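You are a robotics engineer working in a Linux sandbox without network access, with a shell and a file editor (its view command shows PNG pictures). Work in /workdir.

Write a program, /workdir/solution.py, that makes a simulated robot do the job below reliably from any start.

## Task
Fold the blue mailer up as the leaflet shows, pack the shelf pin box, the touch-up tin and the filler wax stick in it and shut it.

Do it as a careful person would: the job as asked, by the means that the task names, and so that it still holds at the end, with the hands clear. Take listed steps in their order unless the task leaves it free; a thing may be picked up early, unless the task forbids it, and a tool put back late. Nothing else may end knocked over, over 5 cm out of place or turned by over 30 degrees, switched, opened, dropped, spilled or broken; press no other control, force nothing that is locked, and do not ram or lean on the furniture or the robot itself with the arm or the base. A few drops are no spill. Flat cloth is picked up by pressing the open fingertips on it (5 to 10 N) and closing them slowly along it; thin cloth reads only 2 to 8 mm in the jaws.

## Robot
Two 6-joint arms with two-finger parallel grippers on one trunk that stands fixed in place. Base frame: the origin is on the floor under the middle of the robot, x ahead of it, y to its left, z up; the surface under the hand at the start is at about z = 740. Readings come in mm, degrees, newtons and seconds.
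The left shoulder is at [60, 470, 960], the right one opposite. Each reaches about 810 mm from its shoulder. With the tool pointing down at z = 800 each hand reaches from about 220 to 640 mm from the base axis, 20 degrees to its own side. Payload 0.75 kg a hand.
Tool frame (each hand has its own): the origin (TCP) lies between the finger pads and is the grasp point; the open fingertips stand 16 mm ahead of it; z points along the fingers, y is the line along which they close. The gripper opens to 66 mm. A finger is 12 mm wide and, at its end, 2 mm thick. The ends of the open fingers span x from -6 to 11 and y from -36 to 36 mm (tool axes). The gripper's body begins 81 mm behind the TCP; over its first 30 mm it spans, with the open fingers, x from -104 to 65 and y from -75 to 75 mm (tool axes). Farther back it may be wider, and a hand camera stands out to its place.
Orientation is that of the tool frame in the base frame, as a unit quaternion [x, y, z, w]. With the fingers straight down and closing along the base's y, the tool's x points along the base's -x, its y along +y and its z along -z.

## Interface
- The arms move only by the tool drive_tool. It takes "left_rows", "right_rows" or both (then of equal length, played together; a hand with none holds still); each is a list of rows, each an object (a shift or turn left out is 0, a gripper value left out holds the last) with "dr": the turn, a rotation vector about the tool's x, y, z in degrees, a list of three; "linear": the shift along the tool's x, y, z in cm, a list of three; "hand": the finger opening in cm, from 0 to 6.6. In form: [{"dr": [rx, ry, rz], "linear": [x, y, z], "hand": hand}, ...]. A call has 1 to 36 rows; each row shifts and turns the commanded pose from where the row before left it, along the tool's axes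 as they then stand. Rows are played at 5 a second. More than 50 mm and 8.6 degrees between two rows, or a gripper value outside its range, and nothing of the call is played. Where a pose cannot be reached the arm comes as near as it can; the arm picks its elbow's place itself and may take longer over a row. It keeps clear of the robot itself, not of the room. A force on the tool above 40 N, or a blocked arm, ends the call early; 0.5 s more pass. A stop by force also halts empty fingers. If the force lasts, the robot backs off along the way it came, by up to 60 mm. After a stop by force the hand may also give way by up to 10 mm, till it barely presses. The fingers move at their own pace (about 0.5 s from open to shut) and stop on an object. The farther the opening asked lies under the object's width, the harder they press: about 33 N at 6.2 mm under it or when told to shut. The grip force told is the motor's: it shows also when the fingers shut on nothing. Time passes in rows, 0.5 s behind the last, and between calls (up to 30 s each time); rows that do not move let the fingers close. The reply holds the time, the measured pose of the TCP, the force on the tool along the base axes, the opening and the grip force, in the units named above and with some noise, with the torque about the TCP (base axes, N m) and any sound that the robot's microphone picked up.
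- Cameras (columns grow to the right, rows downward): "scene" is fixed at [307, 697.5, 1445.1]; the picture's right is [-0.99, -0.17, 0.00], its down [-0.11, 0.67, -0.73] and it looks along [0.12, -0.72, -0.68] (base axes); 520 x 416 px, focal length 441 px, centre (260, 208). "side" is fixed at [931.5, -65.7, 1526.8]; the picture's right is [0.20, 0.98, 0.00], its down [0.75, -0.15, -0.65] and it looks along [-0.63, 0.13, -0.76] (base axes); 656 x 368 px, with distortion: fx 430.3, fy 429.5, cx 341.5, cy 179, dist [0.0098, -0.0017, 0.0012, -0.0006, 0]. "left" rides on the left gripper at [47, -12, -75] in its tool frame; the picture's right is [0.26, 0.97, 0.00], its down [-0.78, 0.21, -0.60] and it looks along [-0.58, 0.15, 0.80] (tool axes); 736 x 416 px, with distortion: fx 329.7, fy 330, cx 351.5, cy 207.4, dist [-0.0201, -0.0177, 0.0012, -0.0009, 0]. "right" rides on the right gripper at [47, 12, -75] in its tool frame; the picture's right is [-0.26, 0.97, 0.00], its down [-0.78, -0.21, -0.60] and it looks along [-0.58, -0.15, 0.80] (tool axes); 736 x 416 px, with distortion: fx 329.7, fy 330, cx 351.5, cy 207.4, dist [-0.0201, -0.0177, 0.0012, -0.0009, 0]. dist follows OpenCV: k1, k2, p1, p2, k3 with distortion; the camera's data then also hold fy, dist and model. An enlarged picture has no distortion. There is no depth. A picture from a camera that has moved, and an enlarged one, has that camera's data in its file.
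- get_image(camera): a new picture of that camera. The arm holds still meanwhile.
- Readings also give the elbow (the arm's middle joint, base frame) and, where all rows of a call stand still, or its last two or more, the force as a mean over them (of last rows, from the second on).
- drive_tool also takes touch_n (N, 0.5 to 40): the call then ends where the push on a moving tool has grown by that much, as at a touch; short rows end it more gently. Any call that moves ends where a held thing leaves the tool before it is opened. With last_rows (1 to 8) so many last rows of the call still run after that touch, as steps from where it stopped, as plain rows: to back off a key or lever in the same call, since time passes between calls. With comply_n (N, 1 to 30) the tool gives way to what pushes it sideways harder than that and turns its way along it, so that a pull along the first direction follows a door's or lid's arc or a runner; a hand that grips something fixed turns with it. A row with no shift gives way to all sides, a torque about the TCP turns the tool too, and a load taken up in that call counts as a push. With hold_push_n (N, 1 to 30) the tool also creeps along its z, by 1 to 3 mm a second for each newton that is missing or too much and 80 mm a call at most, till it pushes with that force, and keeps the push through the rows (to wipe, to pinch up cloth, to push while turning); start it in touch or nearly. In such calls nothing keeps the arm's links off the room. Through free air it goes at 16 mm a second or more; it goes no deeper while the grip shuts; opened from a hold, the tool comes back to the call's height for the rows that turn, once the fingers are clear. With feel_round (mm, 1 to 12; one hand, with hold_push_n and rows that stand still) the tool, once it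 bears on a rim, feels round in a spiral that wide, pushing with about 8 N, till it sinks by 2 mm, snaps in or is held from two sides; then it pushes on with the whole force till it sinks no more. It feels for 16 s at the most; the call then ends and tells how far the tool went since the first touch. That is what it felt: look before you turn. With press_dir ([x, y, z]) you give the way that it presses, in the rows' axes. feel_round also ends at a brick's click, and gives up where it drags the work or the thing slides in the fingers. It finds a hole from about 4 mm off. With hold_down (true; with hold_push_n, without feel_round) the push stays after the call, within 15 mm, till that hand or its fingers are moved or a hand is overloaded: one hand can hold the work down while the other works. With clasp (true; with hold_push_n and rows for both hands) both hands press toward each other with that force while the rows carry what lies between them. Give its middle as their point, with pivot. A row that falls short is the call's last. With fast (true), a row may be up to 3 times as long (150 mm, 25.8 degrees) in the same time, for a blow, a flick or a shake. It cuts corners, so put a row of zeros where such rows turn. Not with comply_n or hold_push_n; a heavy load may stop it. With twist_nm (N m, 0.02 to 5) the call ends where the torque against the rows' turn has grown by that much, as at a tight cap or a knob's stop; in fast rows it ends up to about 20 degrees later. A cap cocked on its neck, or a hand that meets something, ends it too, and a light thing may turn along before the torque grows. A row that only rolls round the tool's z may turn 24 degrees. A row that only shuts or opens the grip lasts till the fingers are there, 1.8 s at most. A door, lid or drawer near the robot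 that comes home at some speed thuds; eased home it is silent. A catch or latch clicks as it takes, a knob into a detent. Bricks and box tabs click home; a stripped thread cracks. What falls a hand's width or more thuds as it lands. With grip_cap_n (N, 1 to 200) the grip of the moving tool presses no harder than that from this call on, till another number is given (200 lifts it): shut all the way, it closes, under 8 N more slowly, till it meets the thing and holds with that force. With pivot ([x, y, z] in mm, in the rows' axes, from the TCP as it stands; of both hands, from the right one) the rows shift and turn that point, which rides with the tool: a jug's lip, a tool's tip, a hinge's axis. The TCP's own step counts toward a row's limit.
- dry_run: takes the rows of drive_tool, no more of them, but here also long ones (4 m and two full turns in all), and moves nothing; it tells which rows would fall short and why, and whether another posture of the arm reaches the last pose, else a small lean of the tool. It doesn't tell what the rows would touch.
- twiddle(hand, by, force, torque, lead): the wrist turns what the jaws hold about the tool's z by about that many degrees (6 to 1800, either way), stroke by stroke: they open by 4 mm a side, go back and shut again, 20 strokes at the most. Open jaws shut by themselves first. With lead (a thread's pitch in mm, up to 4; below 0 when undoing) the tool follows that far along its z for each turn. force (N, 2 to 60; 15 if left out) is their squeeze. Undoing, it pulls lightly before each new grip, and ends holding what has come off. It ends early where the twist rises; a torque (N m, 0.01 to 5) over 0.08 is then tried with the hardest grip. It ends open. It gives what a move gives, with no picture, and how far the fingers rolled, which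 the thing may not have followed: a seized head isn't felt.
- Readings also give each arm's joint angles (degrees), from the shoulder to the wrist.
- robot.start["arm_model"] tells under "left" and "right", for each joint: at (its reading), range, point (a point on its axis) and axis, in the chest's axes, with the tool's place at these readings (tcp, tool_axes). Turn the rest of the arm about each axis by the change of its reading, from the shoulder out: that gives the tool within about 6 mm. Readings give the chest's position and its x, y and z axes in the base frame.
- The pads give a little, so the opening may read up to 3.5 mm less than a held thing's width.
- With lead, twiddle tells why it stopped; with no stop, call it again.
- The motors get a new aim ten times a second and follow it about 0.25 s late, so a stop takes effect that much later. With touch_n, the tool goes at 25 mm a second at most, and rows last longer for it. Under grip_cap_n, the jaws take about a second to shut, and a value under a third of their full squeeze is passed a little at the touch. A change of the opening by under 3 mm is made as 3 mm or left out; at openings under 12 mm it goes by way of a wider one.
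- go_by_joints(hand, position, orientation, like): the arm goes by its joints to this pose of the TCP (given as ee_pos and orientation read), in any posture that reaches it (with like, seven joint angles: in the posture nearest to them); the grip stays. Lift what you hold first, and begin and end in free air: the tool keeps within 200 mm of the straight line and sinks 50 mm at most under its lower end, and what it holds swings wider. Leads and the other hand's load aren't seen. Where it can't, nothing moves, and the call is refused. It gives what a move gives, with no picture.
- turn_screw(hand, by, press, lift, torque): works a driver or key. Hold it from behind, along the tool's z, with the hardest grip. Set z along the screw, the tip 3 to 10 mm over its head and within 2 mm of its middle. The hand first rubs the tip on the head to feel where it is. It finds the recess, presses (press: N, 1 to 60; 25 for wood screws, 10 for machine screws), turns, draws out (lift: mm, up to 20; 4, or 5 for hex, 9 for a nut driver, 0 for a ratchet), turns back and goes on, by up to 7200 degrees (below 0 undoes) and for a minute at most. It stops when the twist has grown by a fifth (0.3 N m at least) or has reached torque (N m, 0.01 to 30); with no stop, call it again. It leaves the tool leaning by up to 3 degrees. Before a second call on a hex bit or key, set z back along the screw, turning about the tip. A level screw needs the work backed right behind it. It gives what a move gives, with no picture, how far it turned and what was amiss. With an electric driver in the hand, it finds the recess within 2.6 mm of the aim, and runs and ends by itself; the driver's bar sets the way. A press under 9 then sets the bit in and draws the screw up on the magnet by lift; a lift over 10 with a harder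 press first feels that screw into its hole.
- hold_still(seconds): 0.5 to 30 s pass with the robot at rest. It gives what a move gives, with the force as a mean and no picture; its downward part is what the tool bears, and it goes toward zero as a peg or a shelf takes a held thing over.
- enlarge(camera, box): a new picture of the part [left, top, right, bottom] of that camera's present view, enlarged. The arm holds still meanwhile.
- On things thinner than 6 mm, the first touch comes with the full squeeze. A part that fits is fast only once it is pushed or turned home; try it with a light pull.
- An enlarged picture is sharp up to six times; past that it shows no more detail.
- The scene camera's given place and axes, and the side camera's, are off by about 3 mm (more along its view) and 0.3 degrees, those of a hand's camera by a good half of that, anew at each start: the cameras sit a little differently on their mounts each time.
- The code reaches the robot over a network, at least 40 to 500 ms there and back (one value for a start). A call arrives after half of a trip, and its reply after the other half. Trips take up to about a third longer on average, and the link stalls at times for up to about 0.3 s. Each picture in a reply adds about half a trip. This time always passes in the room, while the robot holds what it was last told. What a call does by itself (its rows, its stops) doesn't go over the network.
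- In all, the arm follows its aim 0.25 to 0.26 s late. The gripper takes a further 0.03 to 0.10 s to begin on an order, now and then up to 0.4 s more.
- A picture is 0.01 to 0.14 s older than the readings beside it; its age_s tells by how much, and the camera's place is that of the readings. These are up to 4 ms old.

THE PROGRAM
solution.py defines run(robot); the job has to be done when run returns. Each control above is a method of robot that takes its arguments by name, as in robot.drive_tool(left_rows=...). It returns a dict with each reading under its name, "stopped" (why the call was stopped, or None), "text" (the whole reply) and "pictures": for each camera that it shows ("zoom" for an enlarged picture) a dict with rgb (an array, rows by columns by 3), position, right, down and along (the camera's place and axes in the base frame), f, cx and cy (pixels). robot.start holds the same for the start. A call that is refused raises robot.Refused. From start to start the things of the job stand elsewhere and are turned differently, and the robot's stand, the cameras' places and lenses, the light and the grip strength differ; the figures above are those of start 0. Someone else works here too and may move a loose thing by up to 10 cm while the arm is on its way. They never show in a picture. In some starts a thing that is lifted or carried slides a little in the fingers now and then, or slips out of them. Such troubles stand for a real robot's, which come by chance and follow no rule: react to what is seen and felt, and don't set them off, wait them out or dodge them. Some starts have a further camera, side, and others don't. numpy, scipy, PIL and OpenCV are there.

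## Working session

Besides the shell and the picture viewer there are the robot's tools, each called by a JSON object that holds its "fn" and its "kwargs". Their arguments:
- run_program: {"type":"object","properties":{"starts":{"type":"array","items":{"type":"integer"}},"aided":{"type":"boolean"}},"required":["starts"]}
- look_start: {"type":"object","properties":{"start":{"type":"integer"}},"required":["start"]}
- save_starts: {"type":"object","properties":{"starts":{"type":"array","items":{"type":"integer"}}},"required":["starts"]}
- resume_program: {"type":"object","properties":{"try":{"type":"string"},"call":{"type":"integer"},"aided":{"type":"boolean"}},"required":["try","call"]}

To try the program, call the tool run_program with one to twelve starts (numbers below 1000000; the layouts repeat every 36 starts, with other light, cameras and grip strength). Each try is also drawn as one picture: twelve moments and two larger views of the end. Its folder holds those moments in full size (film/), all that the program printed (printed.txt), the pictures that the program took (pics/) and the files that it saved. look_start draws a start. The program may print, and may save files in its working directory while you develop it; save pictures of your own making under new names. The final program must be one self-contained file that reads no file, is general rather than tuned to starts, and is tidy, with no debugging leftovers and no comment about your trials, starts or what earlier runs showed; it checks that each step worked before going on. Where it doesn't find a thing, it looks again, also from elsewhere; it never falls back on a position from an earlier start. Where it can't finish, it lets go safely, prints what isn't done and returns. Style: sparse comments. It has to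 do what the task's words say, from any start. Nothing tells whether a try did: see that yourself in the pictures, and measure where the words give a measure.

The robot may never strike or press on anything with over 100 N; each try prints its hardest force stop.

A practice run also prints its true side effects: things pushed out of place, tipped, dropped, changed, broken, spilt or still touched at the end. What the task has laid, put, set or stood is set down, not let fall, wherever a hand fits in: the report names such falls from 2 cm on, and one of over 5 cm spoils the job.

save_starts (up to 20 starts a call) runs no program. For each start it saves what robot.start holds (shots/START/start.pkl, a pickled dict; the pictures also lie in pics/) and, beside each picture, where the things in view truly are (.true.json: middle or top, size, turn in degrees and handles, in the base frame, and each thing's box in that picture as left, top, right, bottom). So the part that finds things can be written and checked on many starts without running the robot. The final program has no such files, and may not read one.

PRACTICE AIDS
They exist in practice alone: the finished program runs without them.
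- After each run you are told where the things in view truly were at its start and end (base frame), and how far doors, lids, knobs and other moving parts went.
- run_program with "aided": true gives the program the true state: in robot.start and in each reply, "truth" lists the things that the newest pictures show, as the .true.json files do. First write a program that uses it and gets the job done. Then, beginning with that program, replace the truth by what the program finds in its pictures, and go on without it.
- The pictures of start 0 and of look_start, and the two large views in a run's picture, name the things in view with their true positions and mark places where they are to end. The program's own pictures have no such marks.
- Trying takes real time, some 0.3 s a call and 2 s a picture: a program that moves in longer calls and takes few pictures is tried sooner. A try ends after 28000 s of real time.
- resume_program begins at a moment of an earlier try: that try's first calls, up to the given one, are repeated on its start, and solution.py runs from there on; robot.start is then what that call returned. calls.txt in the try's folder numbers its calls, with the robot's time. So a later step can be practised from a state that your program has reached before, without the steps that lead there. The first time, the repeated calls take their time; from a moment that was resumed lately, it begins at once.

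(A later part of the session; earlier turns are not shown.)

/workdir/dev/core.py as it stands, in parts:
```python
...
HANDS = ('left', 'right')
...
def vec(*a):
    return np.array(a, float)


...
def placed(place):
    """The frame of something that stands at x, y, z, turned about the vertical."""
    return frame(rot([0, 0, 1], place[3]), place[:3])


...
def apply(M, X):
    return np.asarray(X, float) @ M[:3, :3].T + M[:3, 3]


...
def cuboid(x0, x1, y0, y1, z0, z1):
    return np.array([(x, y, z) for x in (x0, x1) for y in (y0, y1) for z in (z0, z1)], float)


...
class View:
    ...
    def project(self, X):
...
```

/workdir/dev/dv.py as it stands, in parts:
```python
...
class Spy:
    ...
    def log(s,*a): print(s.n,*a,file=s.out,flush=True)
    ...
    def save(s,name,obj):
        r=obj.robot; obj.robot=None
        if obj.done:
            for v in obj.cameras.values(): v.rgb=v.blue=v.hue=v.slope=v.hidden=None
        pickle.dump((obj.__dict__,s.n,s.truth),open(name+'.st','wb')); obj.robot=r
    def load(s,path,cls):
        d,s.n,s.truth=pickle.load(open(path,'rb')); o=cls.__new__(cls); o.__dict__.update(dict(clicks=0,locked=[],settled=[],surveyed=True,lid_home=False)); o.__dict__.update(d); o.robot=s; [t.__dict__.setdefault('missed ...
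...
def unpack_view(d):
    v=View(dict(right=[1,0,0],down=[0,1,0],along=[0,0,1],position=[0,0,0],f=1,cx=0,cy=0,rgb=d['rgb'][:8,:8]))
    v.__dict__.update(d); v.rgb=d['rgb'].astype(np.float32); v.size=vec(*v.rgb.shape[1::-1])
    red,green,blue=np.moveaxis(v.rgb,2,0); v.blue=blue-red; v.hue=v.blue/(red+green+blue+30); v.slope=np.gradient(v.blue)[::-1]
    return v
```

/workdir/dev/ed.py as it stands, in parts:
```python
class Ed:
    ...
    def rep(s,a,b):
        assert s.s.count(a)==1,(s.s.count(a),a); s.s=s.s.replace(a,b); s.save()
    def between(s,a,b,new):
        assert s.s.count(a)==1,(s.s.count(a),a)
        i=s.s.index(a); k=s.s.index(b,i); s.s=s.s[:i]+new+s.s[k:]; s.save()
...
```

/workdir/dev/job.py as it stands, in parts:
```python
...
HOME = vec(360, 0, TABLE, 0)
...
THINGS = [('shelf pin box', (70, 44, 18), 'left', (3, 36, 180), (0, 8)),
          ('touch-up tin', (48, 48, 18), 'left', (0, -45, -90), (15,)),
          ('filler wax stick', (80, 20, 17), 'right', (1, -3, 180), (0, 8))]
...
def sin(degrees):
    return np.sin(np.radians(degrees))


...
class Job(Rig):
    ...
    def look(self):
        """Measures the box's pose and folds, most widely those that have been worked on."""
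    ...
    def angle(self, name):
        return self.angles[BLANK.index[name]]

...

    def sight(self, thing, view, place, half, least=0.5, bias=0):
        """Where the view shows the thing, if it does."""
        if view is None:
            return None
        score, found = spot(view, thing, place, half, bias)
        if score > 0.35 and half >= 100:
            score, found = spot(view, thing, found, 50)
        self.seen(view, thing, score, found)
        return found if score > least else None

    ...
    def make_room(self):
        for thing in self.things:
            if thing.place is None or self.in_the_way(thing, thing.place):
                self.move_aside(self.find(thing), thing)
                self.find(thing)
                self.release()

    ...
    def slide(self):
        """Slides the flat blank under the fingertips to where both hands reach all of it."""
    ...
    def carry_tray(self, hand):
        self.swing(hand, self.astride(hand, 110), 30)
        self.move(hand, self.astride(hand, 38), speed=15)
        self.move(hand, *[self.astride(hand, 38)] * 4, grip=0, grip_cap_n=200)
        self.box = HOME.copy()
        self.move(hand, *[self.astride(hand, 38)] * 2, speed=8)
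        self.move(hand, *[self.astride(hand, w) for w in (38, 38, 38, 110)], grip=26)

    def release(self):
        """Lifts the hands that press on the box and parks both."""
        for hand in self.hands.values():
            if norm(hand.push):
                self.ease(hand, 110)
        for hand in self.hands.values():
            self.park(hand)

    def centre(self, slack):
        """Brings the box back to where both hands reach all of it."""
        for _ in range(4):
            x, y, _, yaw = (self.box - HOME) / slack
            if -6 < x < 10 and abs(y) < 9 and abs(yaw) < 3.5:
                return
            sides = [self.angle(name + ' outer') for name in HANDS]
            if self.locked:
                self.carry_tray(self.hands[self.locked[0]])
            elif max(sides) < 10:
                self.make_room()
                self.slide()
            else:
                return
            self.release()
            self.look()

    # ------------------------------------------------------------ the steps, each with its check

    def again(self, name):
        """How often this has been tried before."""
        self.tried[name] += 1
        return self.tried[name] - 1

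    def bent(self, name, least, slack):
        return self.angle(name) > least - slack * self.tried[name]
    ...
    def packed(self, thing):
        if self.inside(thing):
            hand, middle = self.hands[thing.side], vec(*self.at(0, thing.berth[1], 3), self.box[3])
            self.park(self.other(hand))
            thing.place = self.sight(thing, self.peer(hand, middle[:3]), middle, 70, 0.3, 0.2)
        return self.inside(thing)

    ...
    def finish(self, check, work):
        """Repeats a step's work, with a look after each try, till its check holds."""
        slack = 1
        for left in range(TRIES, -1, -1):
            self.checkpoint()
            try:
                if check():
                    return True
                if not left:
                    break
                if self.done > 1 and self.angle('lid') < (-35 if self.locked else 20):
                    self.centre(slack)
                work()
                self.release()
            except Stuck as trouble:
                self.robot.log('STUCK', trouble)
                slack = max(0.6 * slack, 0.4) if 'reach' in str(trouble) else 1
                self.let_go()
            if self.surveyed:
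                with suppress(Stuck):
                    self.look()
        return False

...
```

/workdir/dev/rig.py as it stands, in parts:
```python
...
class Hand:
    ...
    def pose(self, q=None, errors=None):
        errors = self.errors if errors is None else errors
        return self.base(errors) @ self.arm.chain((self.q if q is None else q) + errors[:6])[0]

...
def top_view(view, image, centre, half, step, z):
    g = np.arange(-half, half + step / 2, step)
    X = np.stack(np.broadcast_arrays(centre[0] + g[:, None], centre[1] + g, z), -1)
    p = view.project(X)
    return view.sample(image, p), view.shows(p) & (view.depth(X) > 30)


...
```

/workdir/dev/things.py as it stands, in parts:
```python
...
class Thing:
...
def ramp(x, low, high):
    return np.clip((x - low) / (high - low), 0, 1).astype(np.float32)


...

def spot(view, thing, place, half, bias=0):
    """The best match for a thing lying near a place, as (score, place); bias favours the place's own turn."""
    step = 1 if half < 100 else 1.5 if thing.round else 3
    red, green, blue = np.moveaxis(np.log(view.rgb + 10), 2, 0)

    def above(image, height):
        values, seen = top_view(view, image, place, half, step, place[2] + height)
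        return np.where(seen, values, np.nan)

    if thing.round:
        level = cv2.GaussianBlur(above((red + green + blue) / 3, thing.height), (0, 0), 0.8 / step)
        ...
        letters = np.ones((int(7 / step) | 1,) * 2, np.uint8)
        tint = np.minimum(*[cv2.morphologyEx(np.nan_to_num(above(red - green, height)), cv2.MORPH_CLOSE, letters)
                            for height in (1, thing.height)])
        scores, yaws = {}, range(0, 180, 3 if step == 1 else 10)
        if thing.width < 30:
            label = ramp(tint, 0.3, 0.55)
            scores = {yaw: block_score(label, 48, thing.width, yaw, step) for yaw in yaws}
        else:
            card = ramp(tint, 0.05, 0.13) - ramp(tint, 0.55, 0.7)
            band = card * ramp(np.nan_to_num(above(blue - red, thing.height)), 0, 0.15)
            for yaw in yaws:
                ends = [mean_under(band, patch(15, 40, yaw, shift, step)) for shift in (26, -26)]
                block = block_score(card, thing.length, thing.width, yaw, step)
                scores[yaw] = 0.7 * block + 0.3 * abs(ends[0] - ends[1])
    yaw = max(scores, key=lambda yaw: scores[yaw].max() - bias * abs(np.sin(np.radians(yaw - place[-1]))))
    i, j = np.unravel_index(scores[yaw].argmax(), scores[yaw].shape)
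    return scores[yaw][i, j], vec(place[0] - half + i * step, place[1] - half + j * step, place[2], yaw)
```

```bash
cd /workdir; cat dev/iv.py; mkdir -p /tmp/sel; rm -f /tmp/sel/*; cat > /tmp/t4.py <<'EOF'
import sys,pickle,glob; sys.path.insert(0,'/workdir/dev')
from dv import *
from things import *
ims=[]
for f in ('085_start63/i024','085_start63/i035','084_start63/i044','074_start51/i038','074_start50/i035','072_start65/i044'):
    d=pickle.load(open(f'/workdir/runs/{f}.pkl','rb')); v=unpack_view(d['views'][0]); c=np.array(d['truth']['centre'],float)
    p=v.project(c).astype(int); im=d['views'][0]['rgb'].copy()
    t=Thing('x',(70,44,18),'left',None,None)
    x,y=p; crop=np.ascontiguousarray(im[max(y-70,0):y+70,max(x-90,0):x+90]); 
    a=cv2.resize(crop,(400,310),interpolation=cv2.INTER_CUBIC)
    top=np.dstack([top_view(v,v.rgb[...,k],c,60,0.39,761)[0] for k in range(3)])[::-1,::-1][:308,:308]
    top=cv2.resize(np.clip(top*1.5,0,255).astype(np.uint8),(310,310))
    ims.append(np.hstack([a,top])); print(f,v.pose[:3,3].round(),c)
Image.fromarray(np.vstack([np.hstack(ims[i:i+2]) for i in (0,2,4)])).save('/tmp/a.png')
EOF
python3 /tmp/t4.py
```

```text
import sys,glob; sys.path.insert(0,'/workdir/dev')
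from dv import *
fs=sorted(f for p in sys.argv[1].split(',') for f in glob.glob('/workdir/runs/'+p)); cols=int(sys.argv[2]); w=int(sys.argv[3]); ims=[]
for f in fs:
    d=pickle.load(open(f,'rb'))
    for v in d['views']:
        im=v['rgb'].copy(); e=cv2.morphologyEx(v['hidden'],cv2.MORPH_GRADIENT,np.ones((2,2),np.uint8))>0; im[e]=(255,255,0)
        im=cv2.resize(im,(w,int(w*im.shape[0]/im.shape[1])),interpolation=cv2.INTER_AREA); cv2.putText(im,f.split('runs/')[1][:-4],(3,12),0,0.4,(255,255,0)); ims.append(im)
h=max(i.shape[0] for i in ims); W=np.zeros((h*((len(ims)+cols-1)//cols),cols*w,3),np.uint8)
for k,i in enumerate(ims): W[k//cols*h:k//cols*h+i.shape[0],k%cols*w:k%cols*w+w]=i
Image.fromarray(W).save('/tmp/a.png'); print(len(ims),W.shape)
085_start63/i024 [ 295.   62. 1015.] [361.  38. 752.]
085_start63/i035 [ 294.   62. 1016.] [360.  38. 752.]
084_start63/i044 [ 291.   60. 1015.] [360.  37. 752.]
074_start51/i038 [ 294.   59. 1013.] [363.  40. 752.]
074_start50/i035 [ 295.   63. 1016.] [360.  43. 752.]
072_start65/i044 [ 294.   64. 1015.] [366.  44. 752.]
```

View /tmp/a.png

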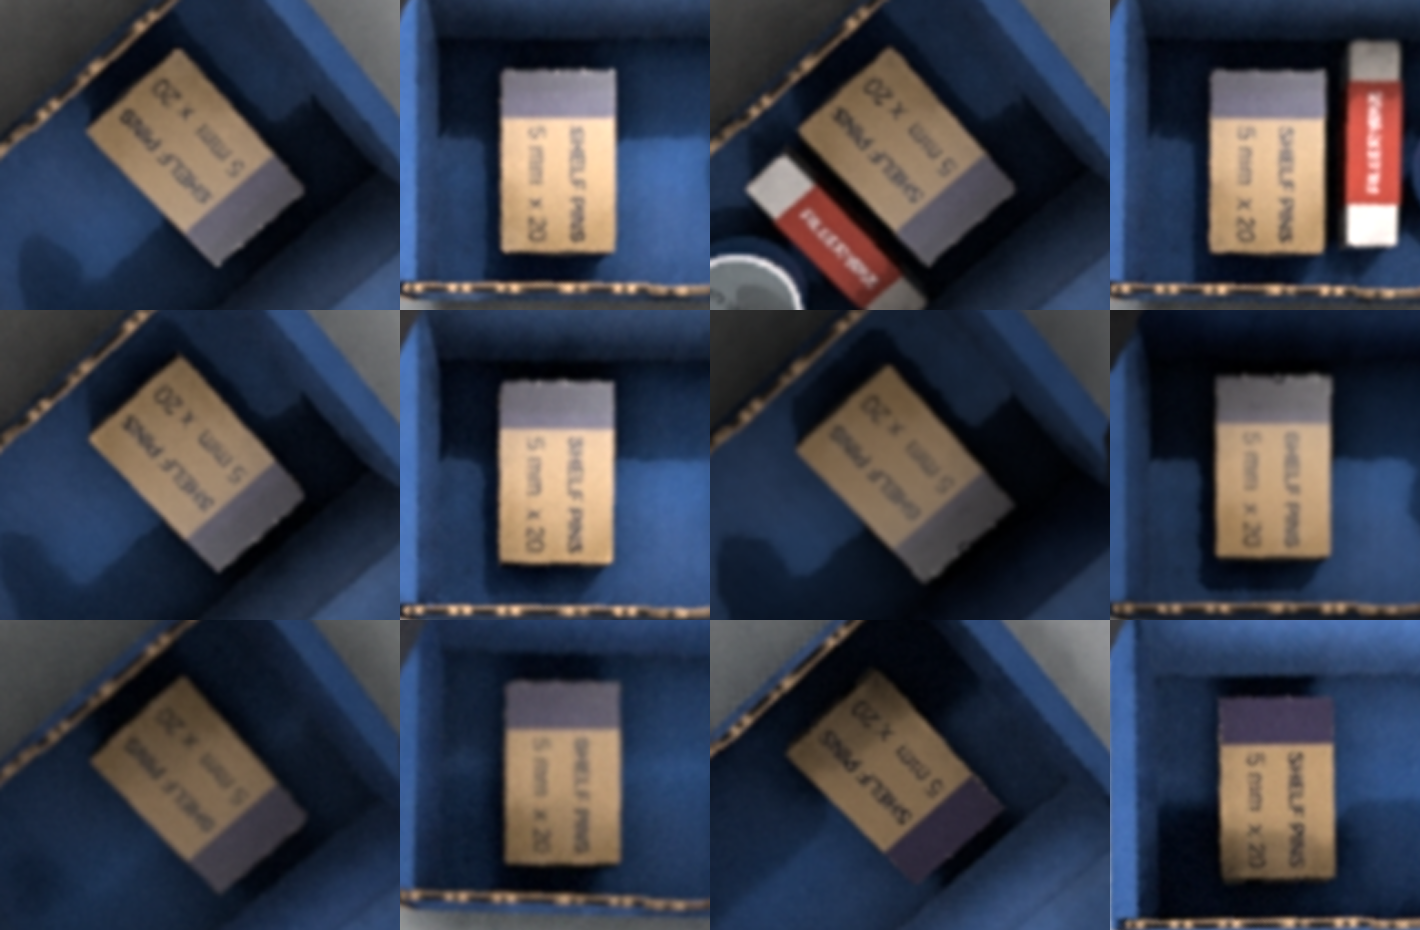

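```bash
cd /workdir/dev; python3 - <<'EOF'
from ed import Ed
e=Ed('things.py')
e.between('def spot(view, thing, place, half, bias=0):','    step = 1 if half','''def spot(view, thing, place, half, boxed=False):
    """The best match for a thing lying near a place, as (score, place); a boxed thing lies on the blue floor."""
''')
e.rep('''            card = ramp(tint, 0.05, 0.13) - ramp(tint, 0.55, 0.7)
''','''            card = ramp(tint, 0.05, 0.13) - ramp(tint, 0.55, 0.7)
            if boxed:
                card = ramp(np.nan_to_num(above(red - blue, thing.height)), -0.45, -0.3) - ramp(tint, 0.55, 0.7)
''')
e.rep("- bias * abs(np.sin(","- 0.2 * boxed * abs(np.sin(")
e=Ed('job.py')
e.rep("least=0.5, bias=0):","least=0.5, boxed=False):")
e.rep("spot(view, thing, place, half, bias)","spot(view, thing, place, half, boxed)")
e.rep("middle, 70, 0.3, 0.2)","middle, 70, 0.35, boxed=True)")
e.between('''    def centre(self, slack):''','''    # ------------------------------------------------------------ the steps''','''    def centre(self, slack):
        """Brings the box back to where both hands reach all of it; after a failure, less is asked."""
        for _ in range(4):
            x, y, _, yaw = (self.box - HOME) / (slack + 0.4 * min(self.tried['centre'], 2))
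            half_rolled = not self.locked and max(self.angle(name + ' outer') for name in HANDS) >= 10
            if half_rolled or -6 < x < 10 and abs(y) < 9 and abs(yaw) < 3.5:
                return
            self.again('centre')
            self.release()
            if self.locked:
                self.carry_tray(self.hands[self.locked[0]])
            else:
                self.make_room()
                self.slide()
            self.release()
            self.tried['centre'] = 0
            self.look()

''')
e.rep('''                self.robot.log('STUCK', trouble)
''','''                self.robot.log('STUCK', trouble)
                print('Trouble:', trouble)
''')
EOF
cd ..; cat > /tmp/t5.py <<'EOF'
import sys,pickle,glob; sys.path.insert(0,'/workdir/dev')
from dv import *
from job import *
T={r[0]:Thing(*r) for r in THINGS}
for f in sorted(glob.glob('/workdir/runs/0[6-8]*/i*.pkl')):
    d=pickle.load(open(f,'rb'))
    if d['thing']!='shelf pin box' or not d['truth']: continue
    c=np.array(d['truth']['centre'],float)
    if abs(c[2]-752)>1.5 or abs(c[1])>70: continue
    v=unpack_view(d['views'][0]); mid=vec(c[0]-3,c[1]+2,743,0)
    s0,p0=spot(v,T[d['thing']],mid,70); s,p=spot(v,T[d['thing']],mid,70,True)
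    # the same view without the thing: painted over with the floor's colour
    m=np.zeros(v.hidden.shape,np.uint8); cv2.fillConvexPoly(m,cv2.convexHull(v.project(apply(placed([c[0],c[1],743,d['truth']['yaw']]),cuboid(-41,41,-27,27,0,18))).astype(np.int32)),1)
    v.rgb[m>0]=(25,45,80); s1,p1=spot(v,T[d['thing']],mid,70,True)
    print(f[14:-4],'old %.2f'%s0,(p0[:2]-c[:2]).round(),' new %.2f'%s,(p[:2]-c[:2]).round(),round((p[3]-d['truth']['yaw']+90)%180-90),' absent %.2f'%s1)
EOF
python3 /tmp/t5.py
```

```text
066_start38/i044 old 0.50 [-4. -1.]  new 0.67 [-2. -1.] 0  absent 0.29
067_start41/i040 old 0.51 [0. 3.]  new 0.67 [0. 3.] -1  absent 0.26
068_start40/i014 old 0.62 [ 3. -3.]  new 0.66 [ 3. -3.] -1  absent 0.32
070_start43/i047 old 0.56 [-3.  1.]  new 0.54 [1. 1.] -3  absent 0.26
070_start45/i038 old 0.51 [0. 0.]  new 0.64 [6. 0.] 0  absent 0.33
070_start46/i038 old 0.53 [-2.  0.]  new 0.58 [-2.  0.] 0  absent 0.33
072_start44/i041 old 0.56 [ 3. -3.]  new 0.71 [ 3. -3.] -1  absent 0.29
072_start52/i047 old 0.54 [ 4. -1.]  new 0.63 [ 5. -1.] -1  absent 0.31
072_start55/i047 old 0.59 [-4.  3.]  new 0.65 [-3.  2.] 0  absent 0.27
072_start65/i044 old 0.82 [-5. -4.]  new 0.77 [-5. -4.] -1  absent 0.28
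074_start47/i036 old 0.52 [ 3. -1.]  new 0.61 [10.  0.] -2  absent 0.30
074_start48/i043 old 0.51 [-4. -3.]  new 0.57 [-1. -4.] 1  absent 0.25
074_start49/i038 old 0.54 [-1. -2.]  new 0.61 [-1. -3.] 1  absent 0.26
074_start50/i035 old 0.51 [ 0. -2.]  new 0.60 [ 2. -3.] 0  absent 0.32
074_start51/i038 old 0.48 [-12.  -2.]  new 0.44 [ 9. -4.] 0  absent 0.35
074_start53/i038 old 0.54 [ 3. -2.]  new 0.62 [ 3. -3.] 1  absent 0.28
075_start50/i001 old 0.47 [-2. -2.]  new 0.56 [ 1. -1.] 0  absent 0.35
075_start50/i005 old 0.48 [-3. -2.]  new 0.55 [ 1. -1.] 0  absent 0.32
077_start54/i046 old 0.55 [0. 2.]  new 0.56 [6. 2.] -1  absent 0.26
077_start54/i057 old 0.45 [1. 3.]  new 0.54 [6. 3.] -3  absent 0.31
077_start57/i044 old 0.53 [0. 1.]  new 0.70 [1. 0.] 1  absent 0.26
082_start57/i014 old 0.46 [-8. -6.]  new 0.61 [2. 1.] 0  absent 0.35
084_start63/i044 old 0.49 [-13.   0.]  new 0.54 [ 5. -1.] 0  absent 0.29
084_start63/i055 old 0.39 [-7.  3.]  new 0.45 [5. 2.] 0  absent 0.28
085_start63/i024 old 0.51 [-18.  -1.]  new 0.61 [-2. -1.] 0  absent 0.25
085_start63/i035 old 0.41 [-11.  -3.]  new 0.53 [-3.  1.] 0  absent 0.27
085_start63/i039 old 0.47 [-7.  2.]  new 0.53 [-1.  1.] 3  absent 0.30
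```

```bash
cd /workdir; ls; ls dev; cmp solution.py dev/built_087.py && echo same
```

```text
dev
log.txt
pics
runs
shots
solution.py
start0
__pycache__
b.sh
build.py
built_076.py
built_083.py
built_086.py
built_087.py
cal1.py
cal2.py
cal3.py
cal4.py
core.py
dv.py
ed.py
exp_w2.py
fake.py
fallback1.py
fitcam.py
force.py
fr.py
geo.py
iv.py
job.py
job_050.bak
job_055.bak
lay.py
lib.py
mc.py
mixed.sh
near.pkl
noside.sh
off.py
ov.py
plan.py
r.sh
res.sh
rig.py
s.sh
sheet.py
t590.py
things.py
u.py
unused.py
whole.sh
same
```

```bash
cd /workdir; cat dev/things.py
```

```text
from rig import *


# ---------------------------------------------------------------- the things to pack

class Thing:
    def __init__(self, name, size, side, berth, pitches):
        self.name, (self.length, self.width, self.height) = name, size
        self.side, self.berth, self.pitches = side, berth, pitches
        self.round, self.place, self.missed = self.length == self.width, None, np.inf

    def corners(self, place=None):
        x, y = self.length / 2, self.width / 2
        return apply(placed(self.place if place is None else place), cuboid(-x, x, -y, y, 0, self.height))


def ramp(x, low, high):
    return np.clip((x - low) / (high - low), 0, 1).astype(np.float32)


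def patch(length, width, yaw, shift, step):
    """An averaging kernel over a turned rectangle."""
    g = np.arange(-(48 // step), 48 // step + 1) * step
    X = np.stack(np.meshgrid(g, g, indexing='ij'), -1) @ rot([0, 0, 1], yaw)[:2, :2] - (shift, 0)
    return np.prod(ramp((length / 2, width / 2) - abs(X), -step / 2, step / 2), -1)


def mean_under(image, kernel):
    return cv2.filter2D(image, -1, kernel / kernel.sum(), borderType=cv2.BORDER_CONSTANT)


def block_score(inside, length, width, yaw, step):
    core = patch(length, width, yaw, 0, step)
    rims = [patch(length + a, width + b, yaw, 0, step) - core for a, b in ((10, 0), (0, 10))]
    return mean_under(inside, core) - sum(mean_under(inside, rim) for rim in rims) / 2


def spot(view, thing, place, half, boxed=False):
    """The best match for a thing lying near a place, as (score, place); a boxed thing lies on the blue floor."""
    step = 1 if half < 100 else 1.5 if thing.round else 3
    red, green, blue = np.moveaxis(np.log(view.rgb + 10), 2, 0)

    def above(image, height):
        values, seen = top_view(view, image, place, half, step, place[2] + height)
        return np.where(seen, values, np.nan)

    if thing.round:
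        level = cv2.GaussianBlur(above((red + green + blue) / 3, thing.height), (0, 0), 0.8 / step)
        gx, gy = np.nan_to_num(np.gradient(level, step))
        size = np.hypot(gx, gy) + 1e-9

        def edge(radius, sign, angle):
            facing = np.maximum(sign * (gx * np.cos(angle) + gy * np.sin(angle)) / size, 0)
            M = np.float32([[1, 0, -radius * np.sin(angle) / step], [0, 1, -radius * np.cos(angle) / step]])
            return cv2.warpAffine(facing ** 8 * size / np.hypot(size, 0.005), M, level.shape)

        scores = {0: sum(0.7 * edge(24.3, -1, a) + 0.3 * edge(21, 1, a) for a in np.arange(32) * np.pi / 16) / 32}
    else:
        letters = np.ones((int(7 / step) | 1,) * 2, np.uint8)
        tint = np.minimum(*[cv2.morphologyEx(np.nan_to_num(above(red - green, height)), cv2.MORPH_CLOSE, letters)
                            for height in (1, thing.height)])
        scores, yaws = {}, range(0, 180, 3 if step == 1 else 10)
        if thing.width < 30:
            label = ramp(tint, 0.3, 0.55)
            scores = {yaw: block_score(label, 48, thing.width, yaw, step) for yaw in yaws}
        else:
            card = ramp(tint, 0.05, 0.13) - ramp(tint, 0.55, 0.7)
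            if boxed:
                card = ramp(np.nan_to_num(above(red - blue, thing.height)), -0.45, -0.3) - ramp(tint, 0.55, 0.7)
            band = card * ramp(np.nan_to_num(above(blue - red, thing.height)), 0, 0.15)
            for yaw in yaws:
                ends = [mean_under(band, patch(15, 40, yaw, shift, step)) for shift in (26, -26)]
                block = block_score(card, thing.length, thing.width, yaw, step)
                scores[yaw] = 0.7 * block + 0.3 * abs(ends[0] - ends[1])
    yaw = max(scores, key=lambda yaw: scores[yaw].max() - 0.2 * boxed * abs(np.sin(np.radians(yaw - place[-1]))))
    i, j = np.unravel_index(scores[yaw].argmax(), scores[yaw].shape)
    return scores[yaw][i, j], vec(place[0] - half + i * step, place[1] - half + j * step, place[2], yaw)
```

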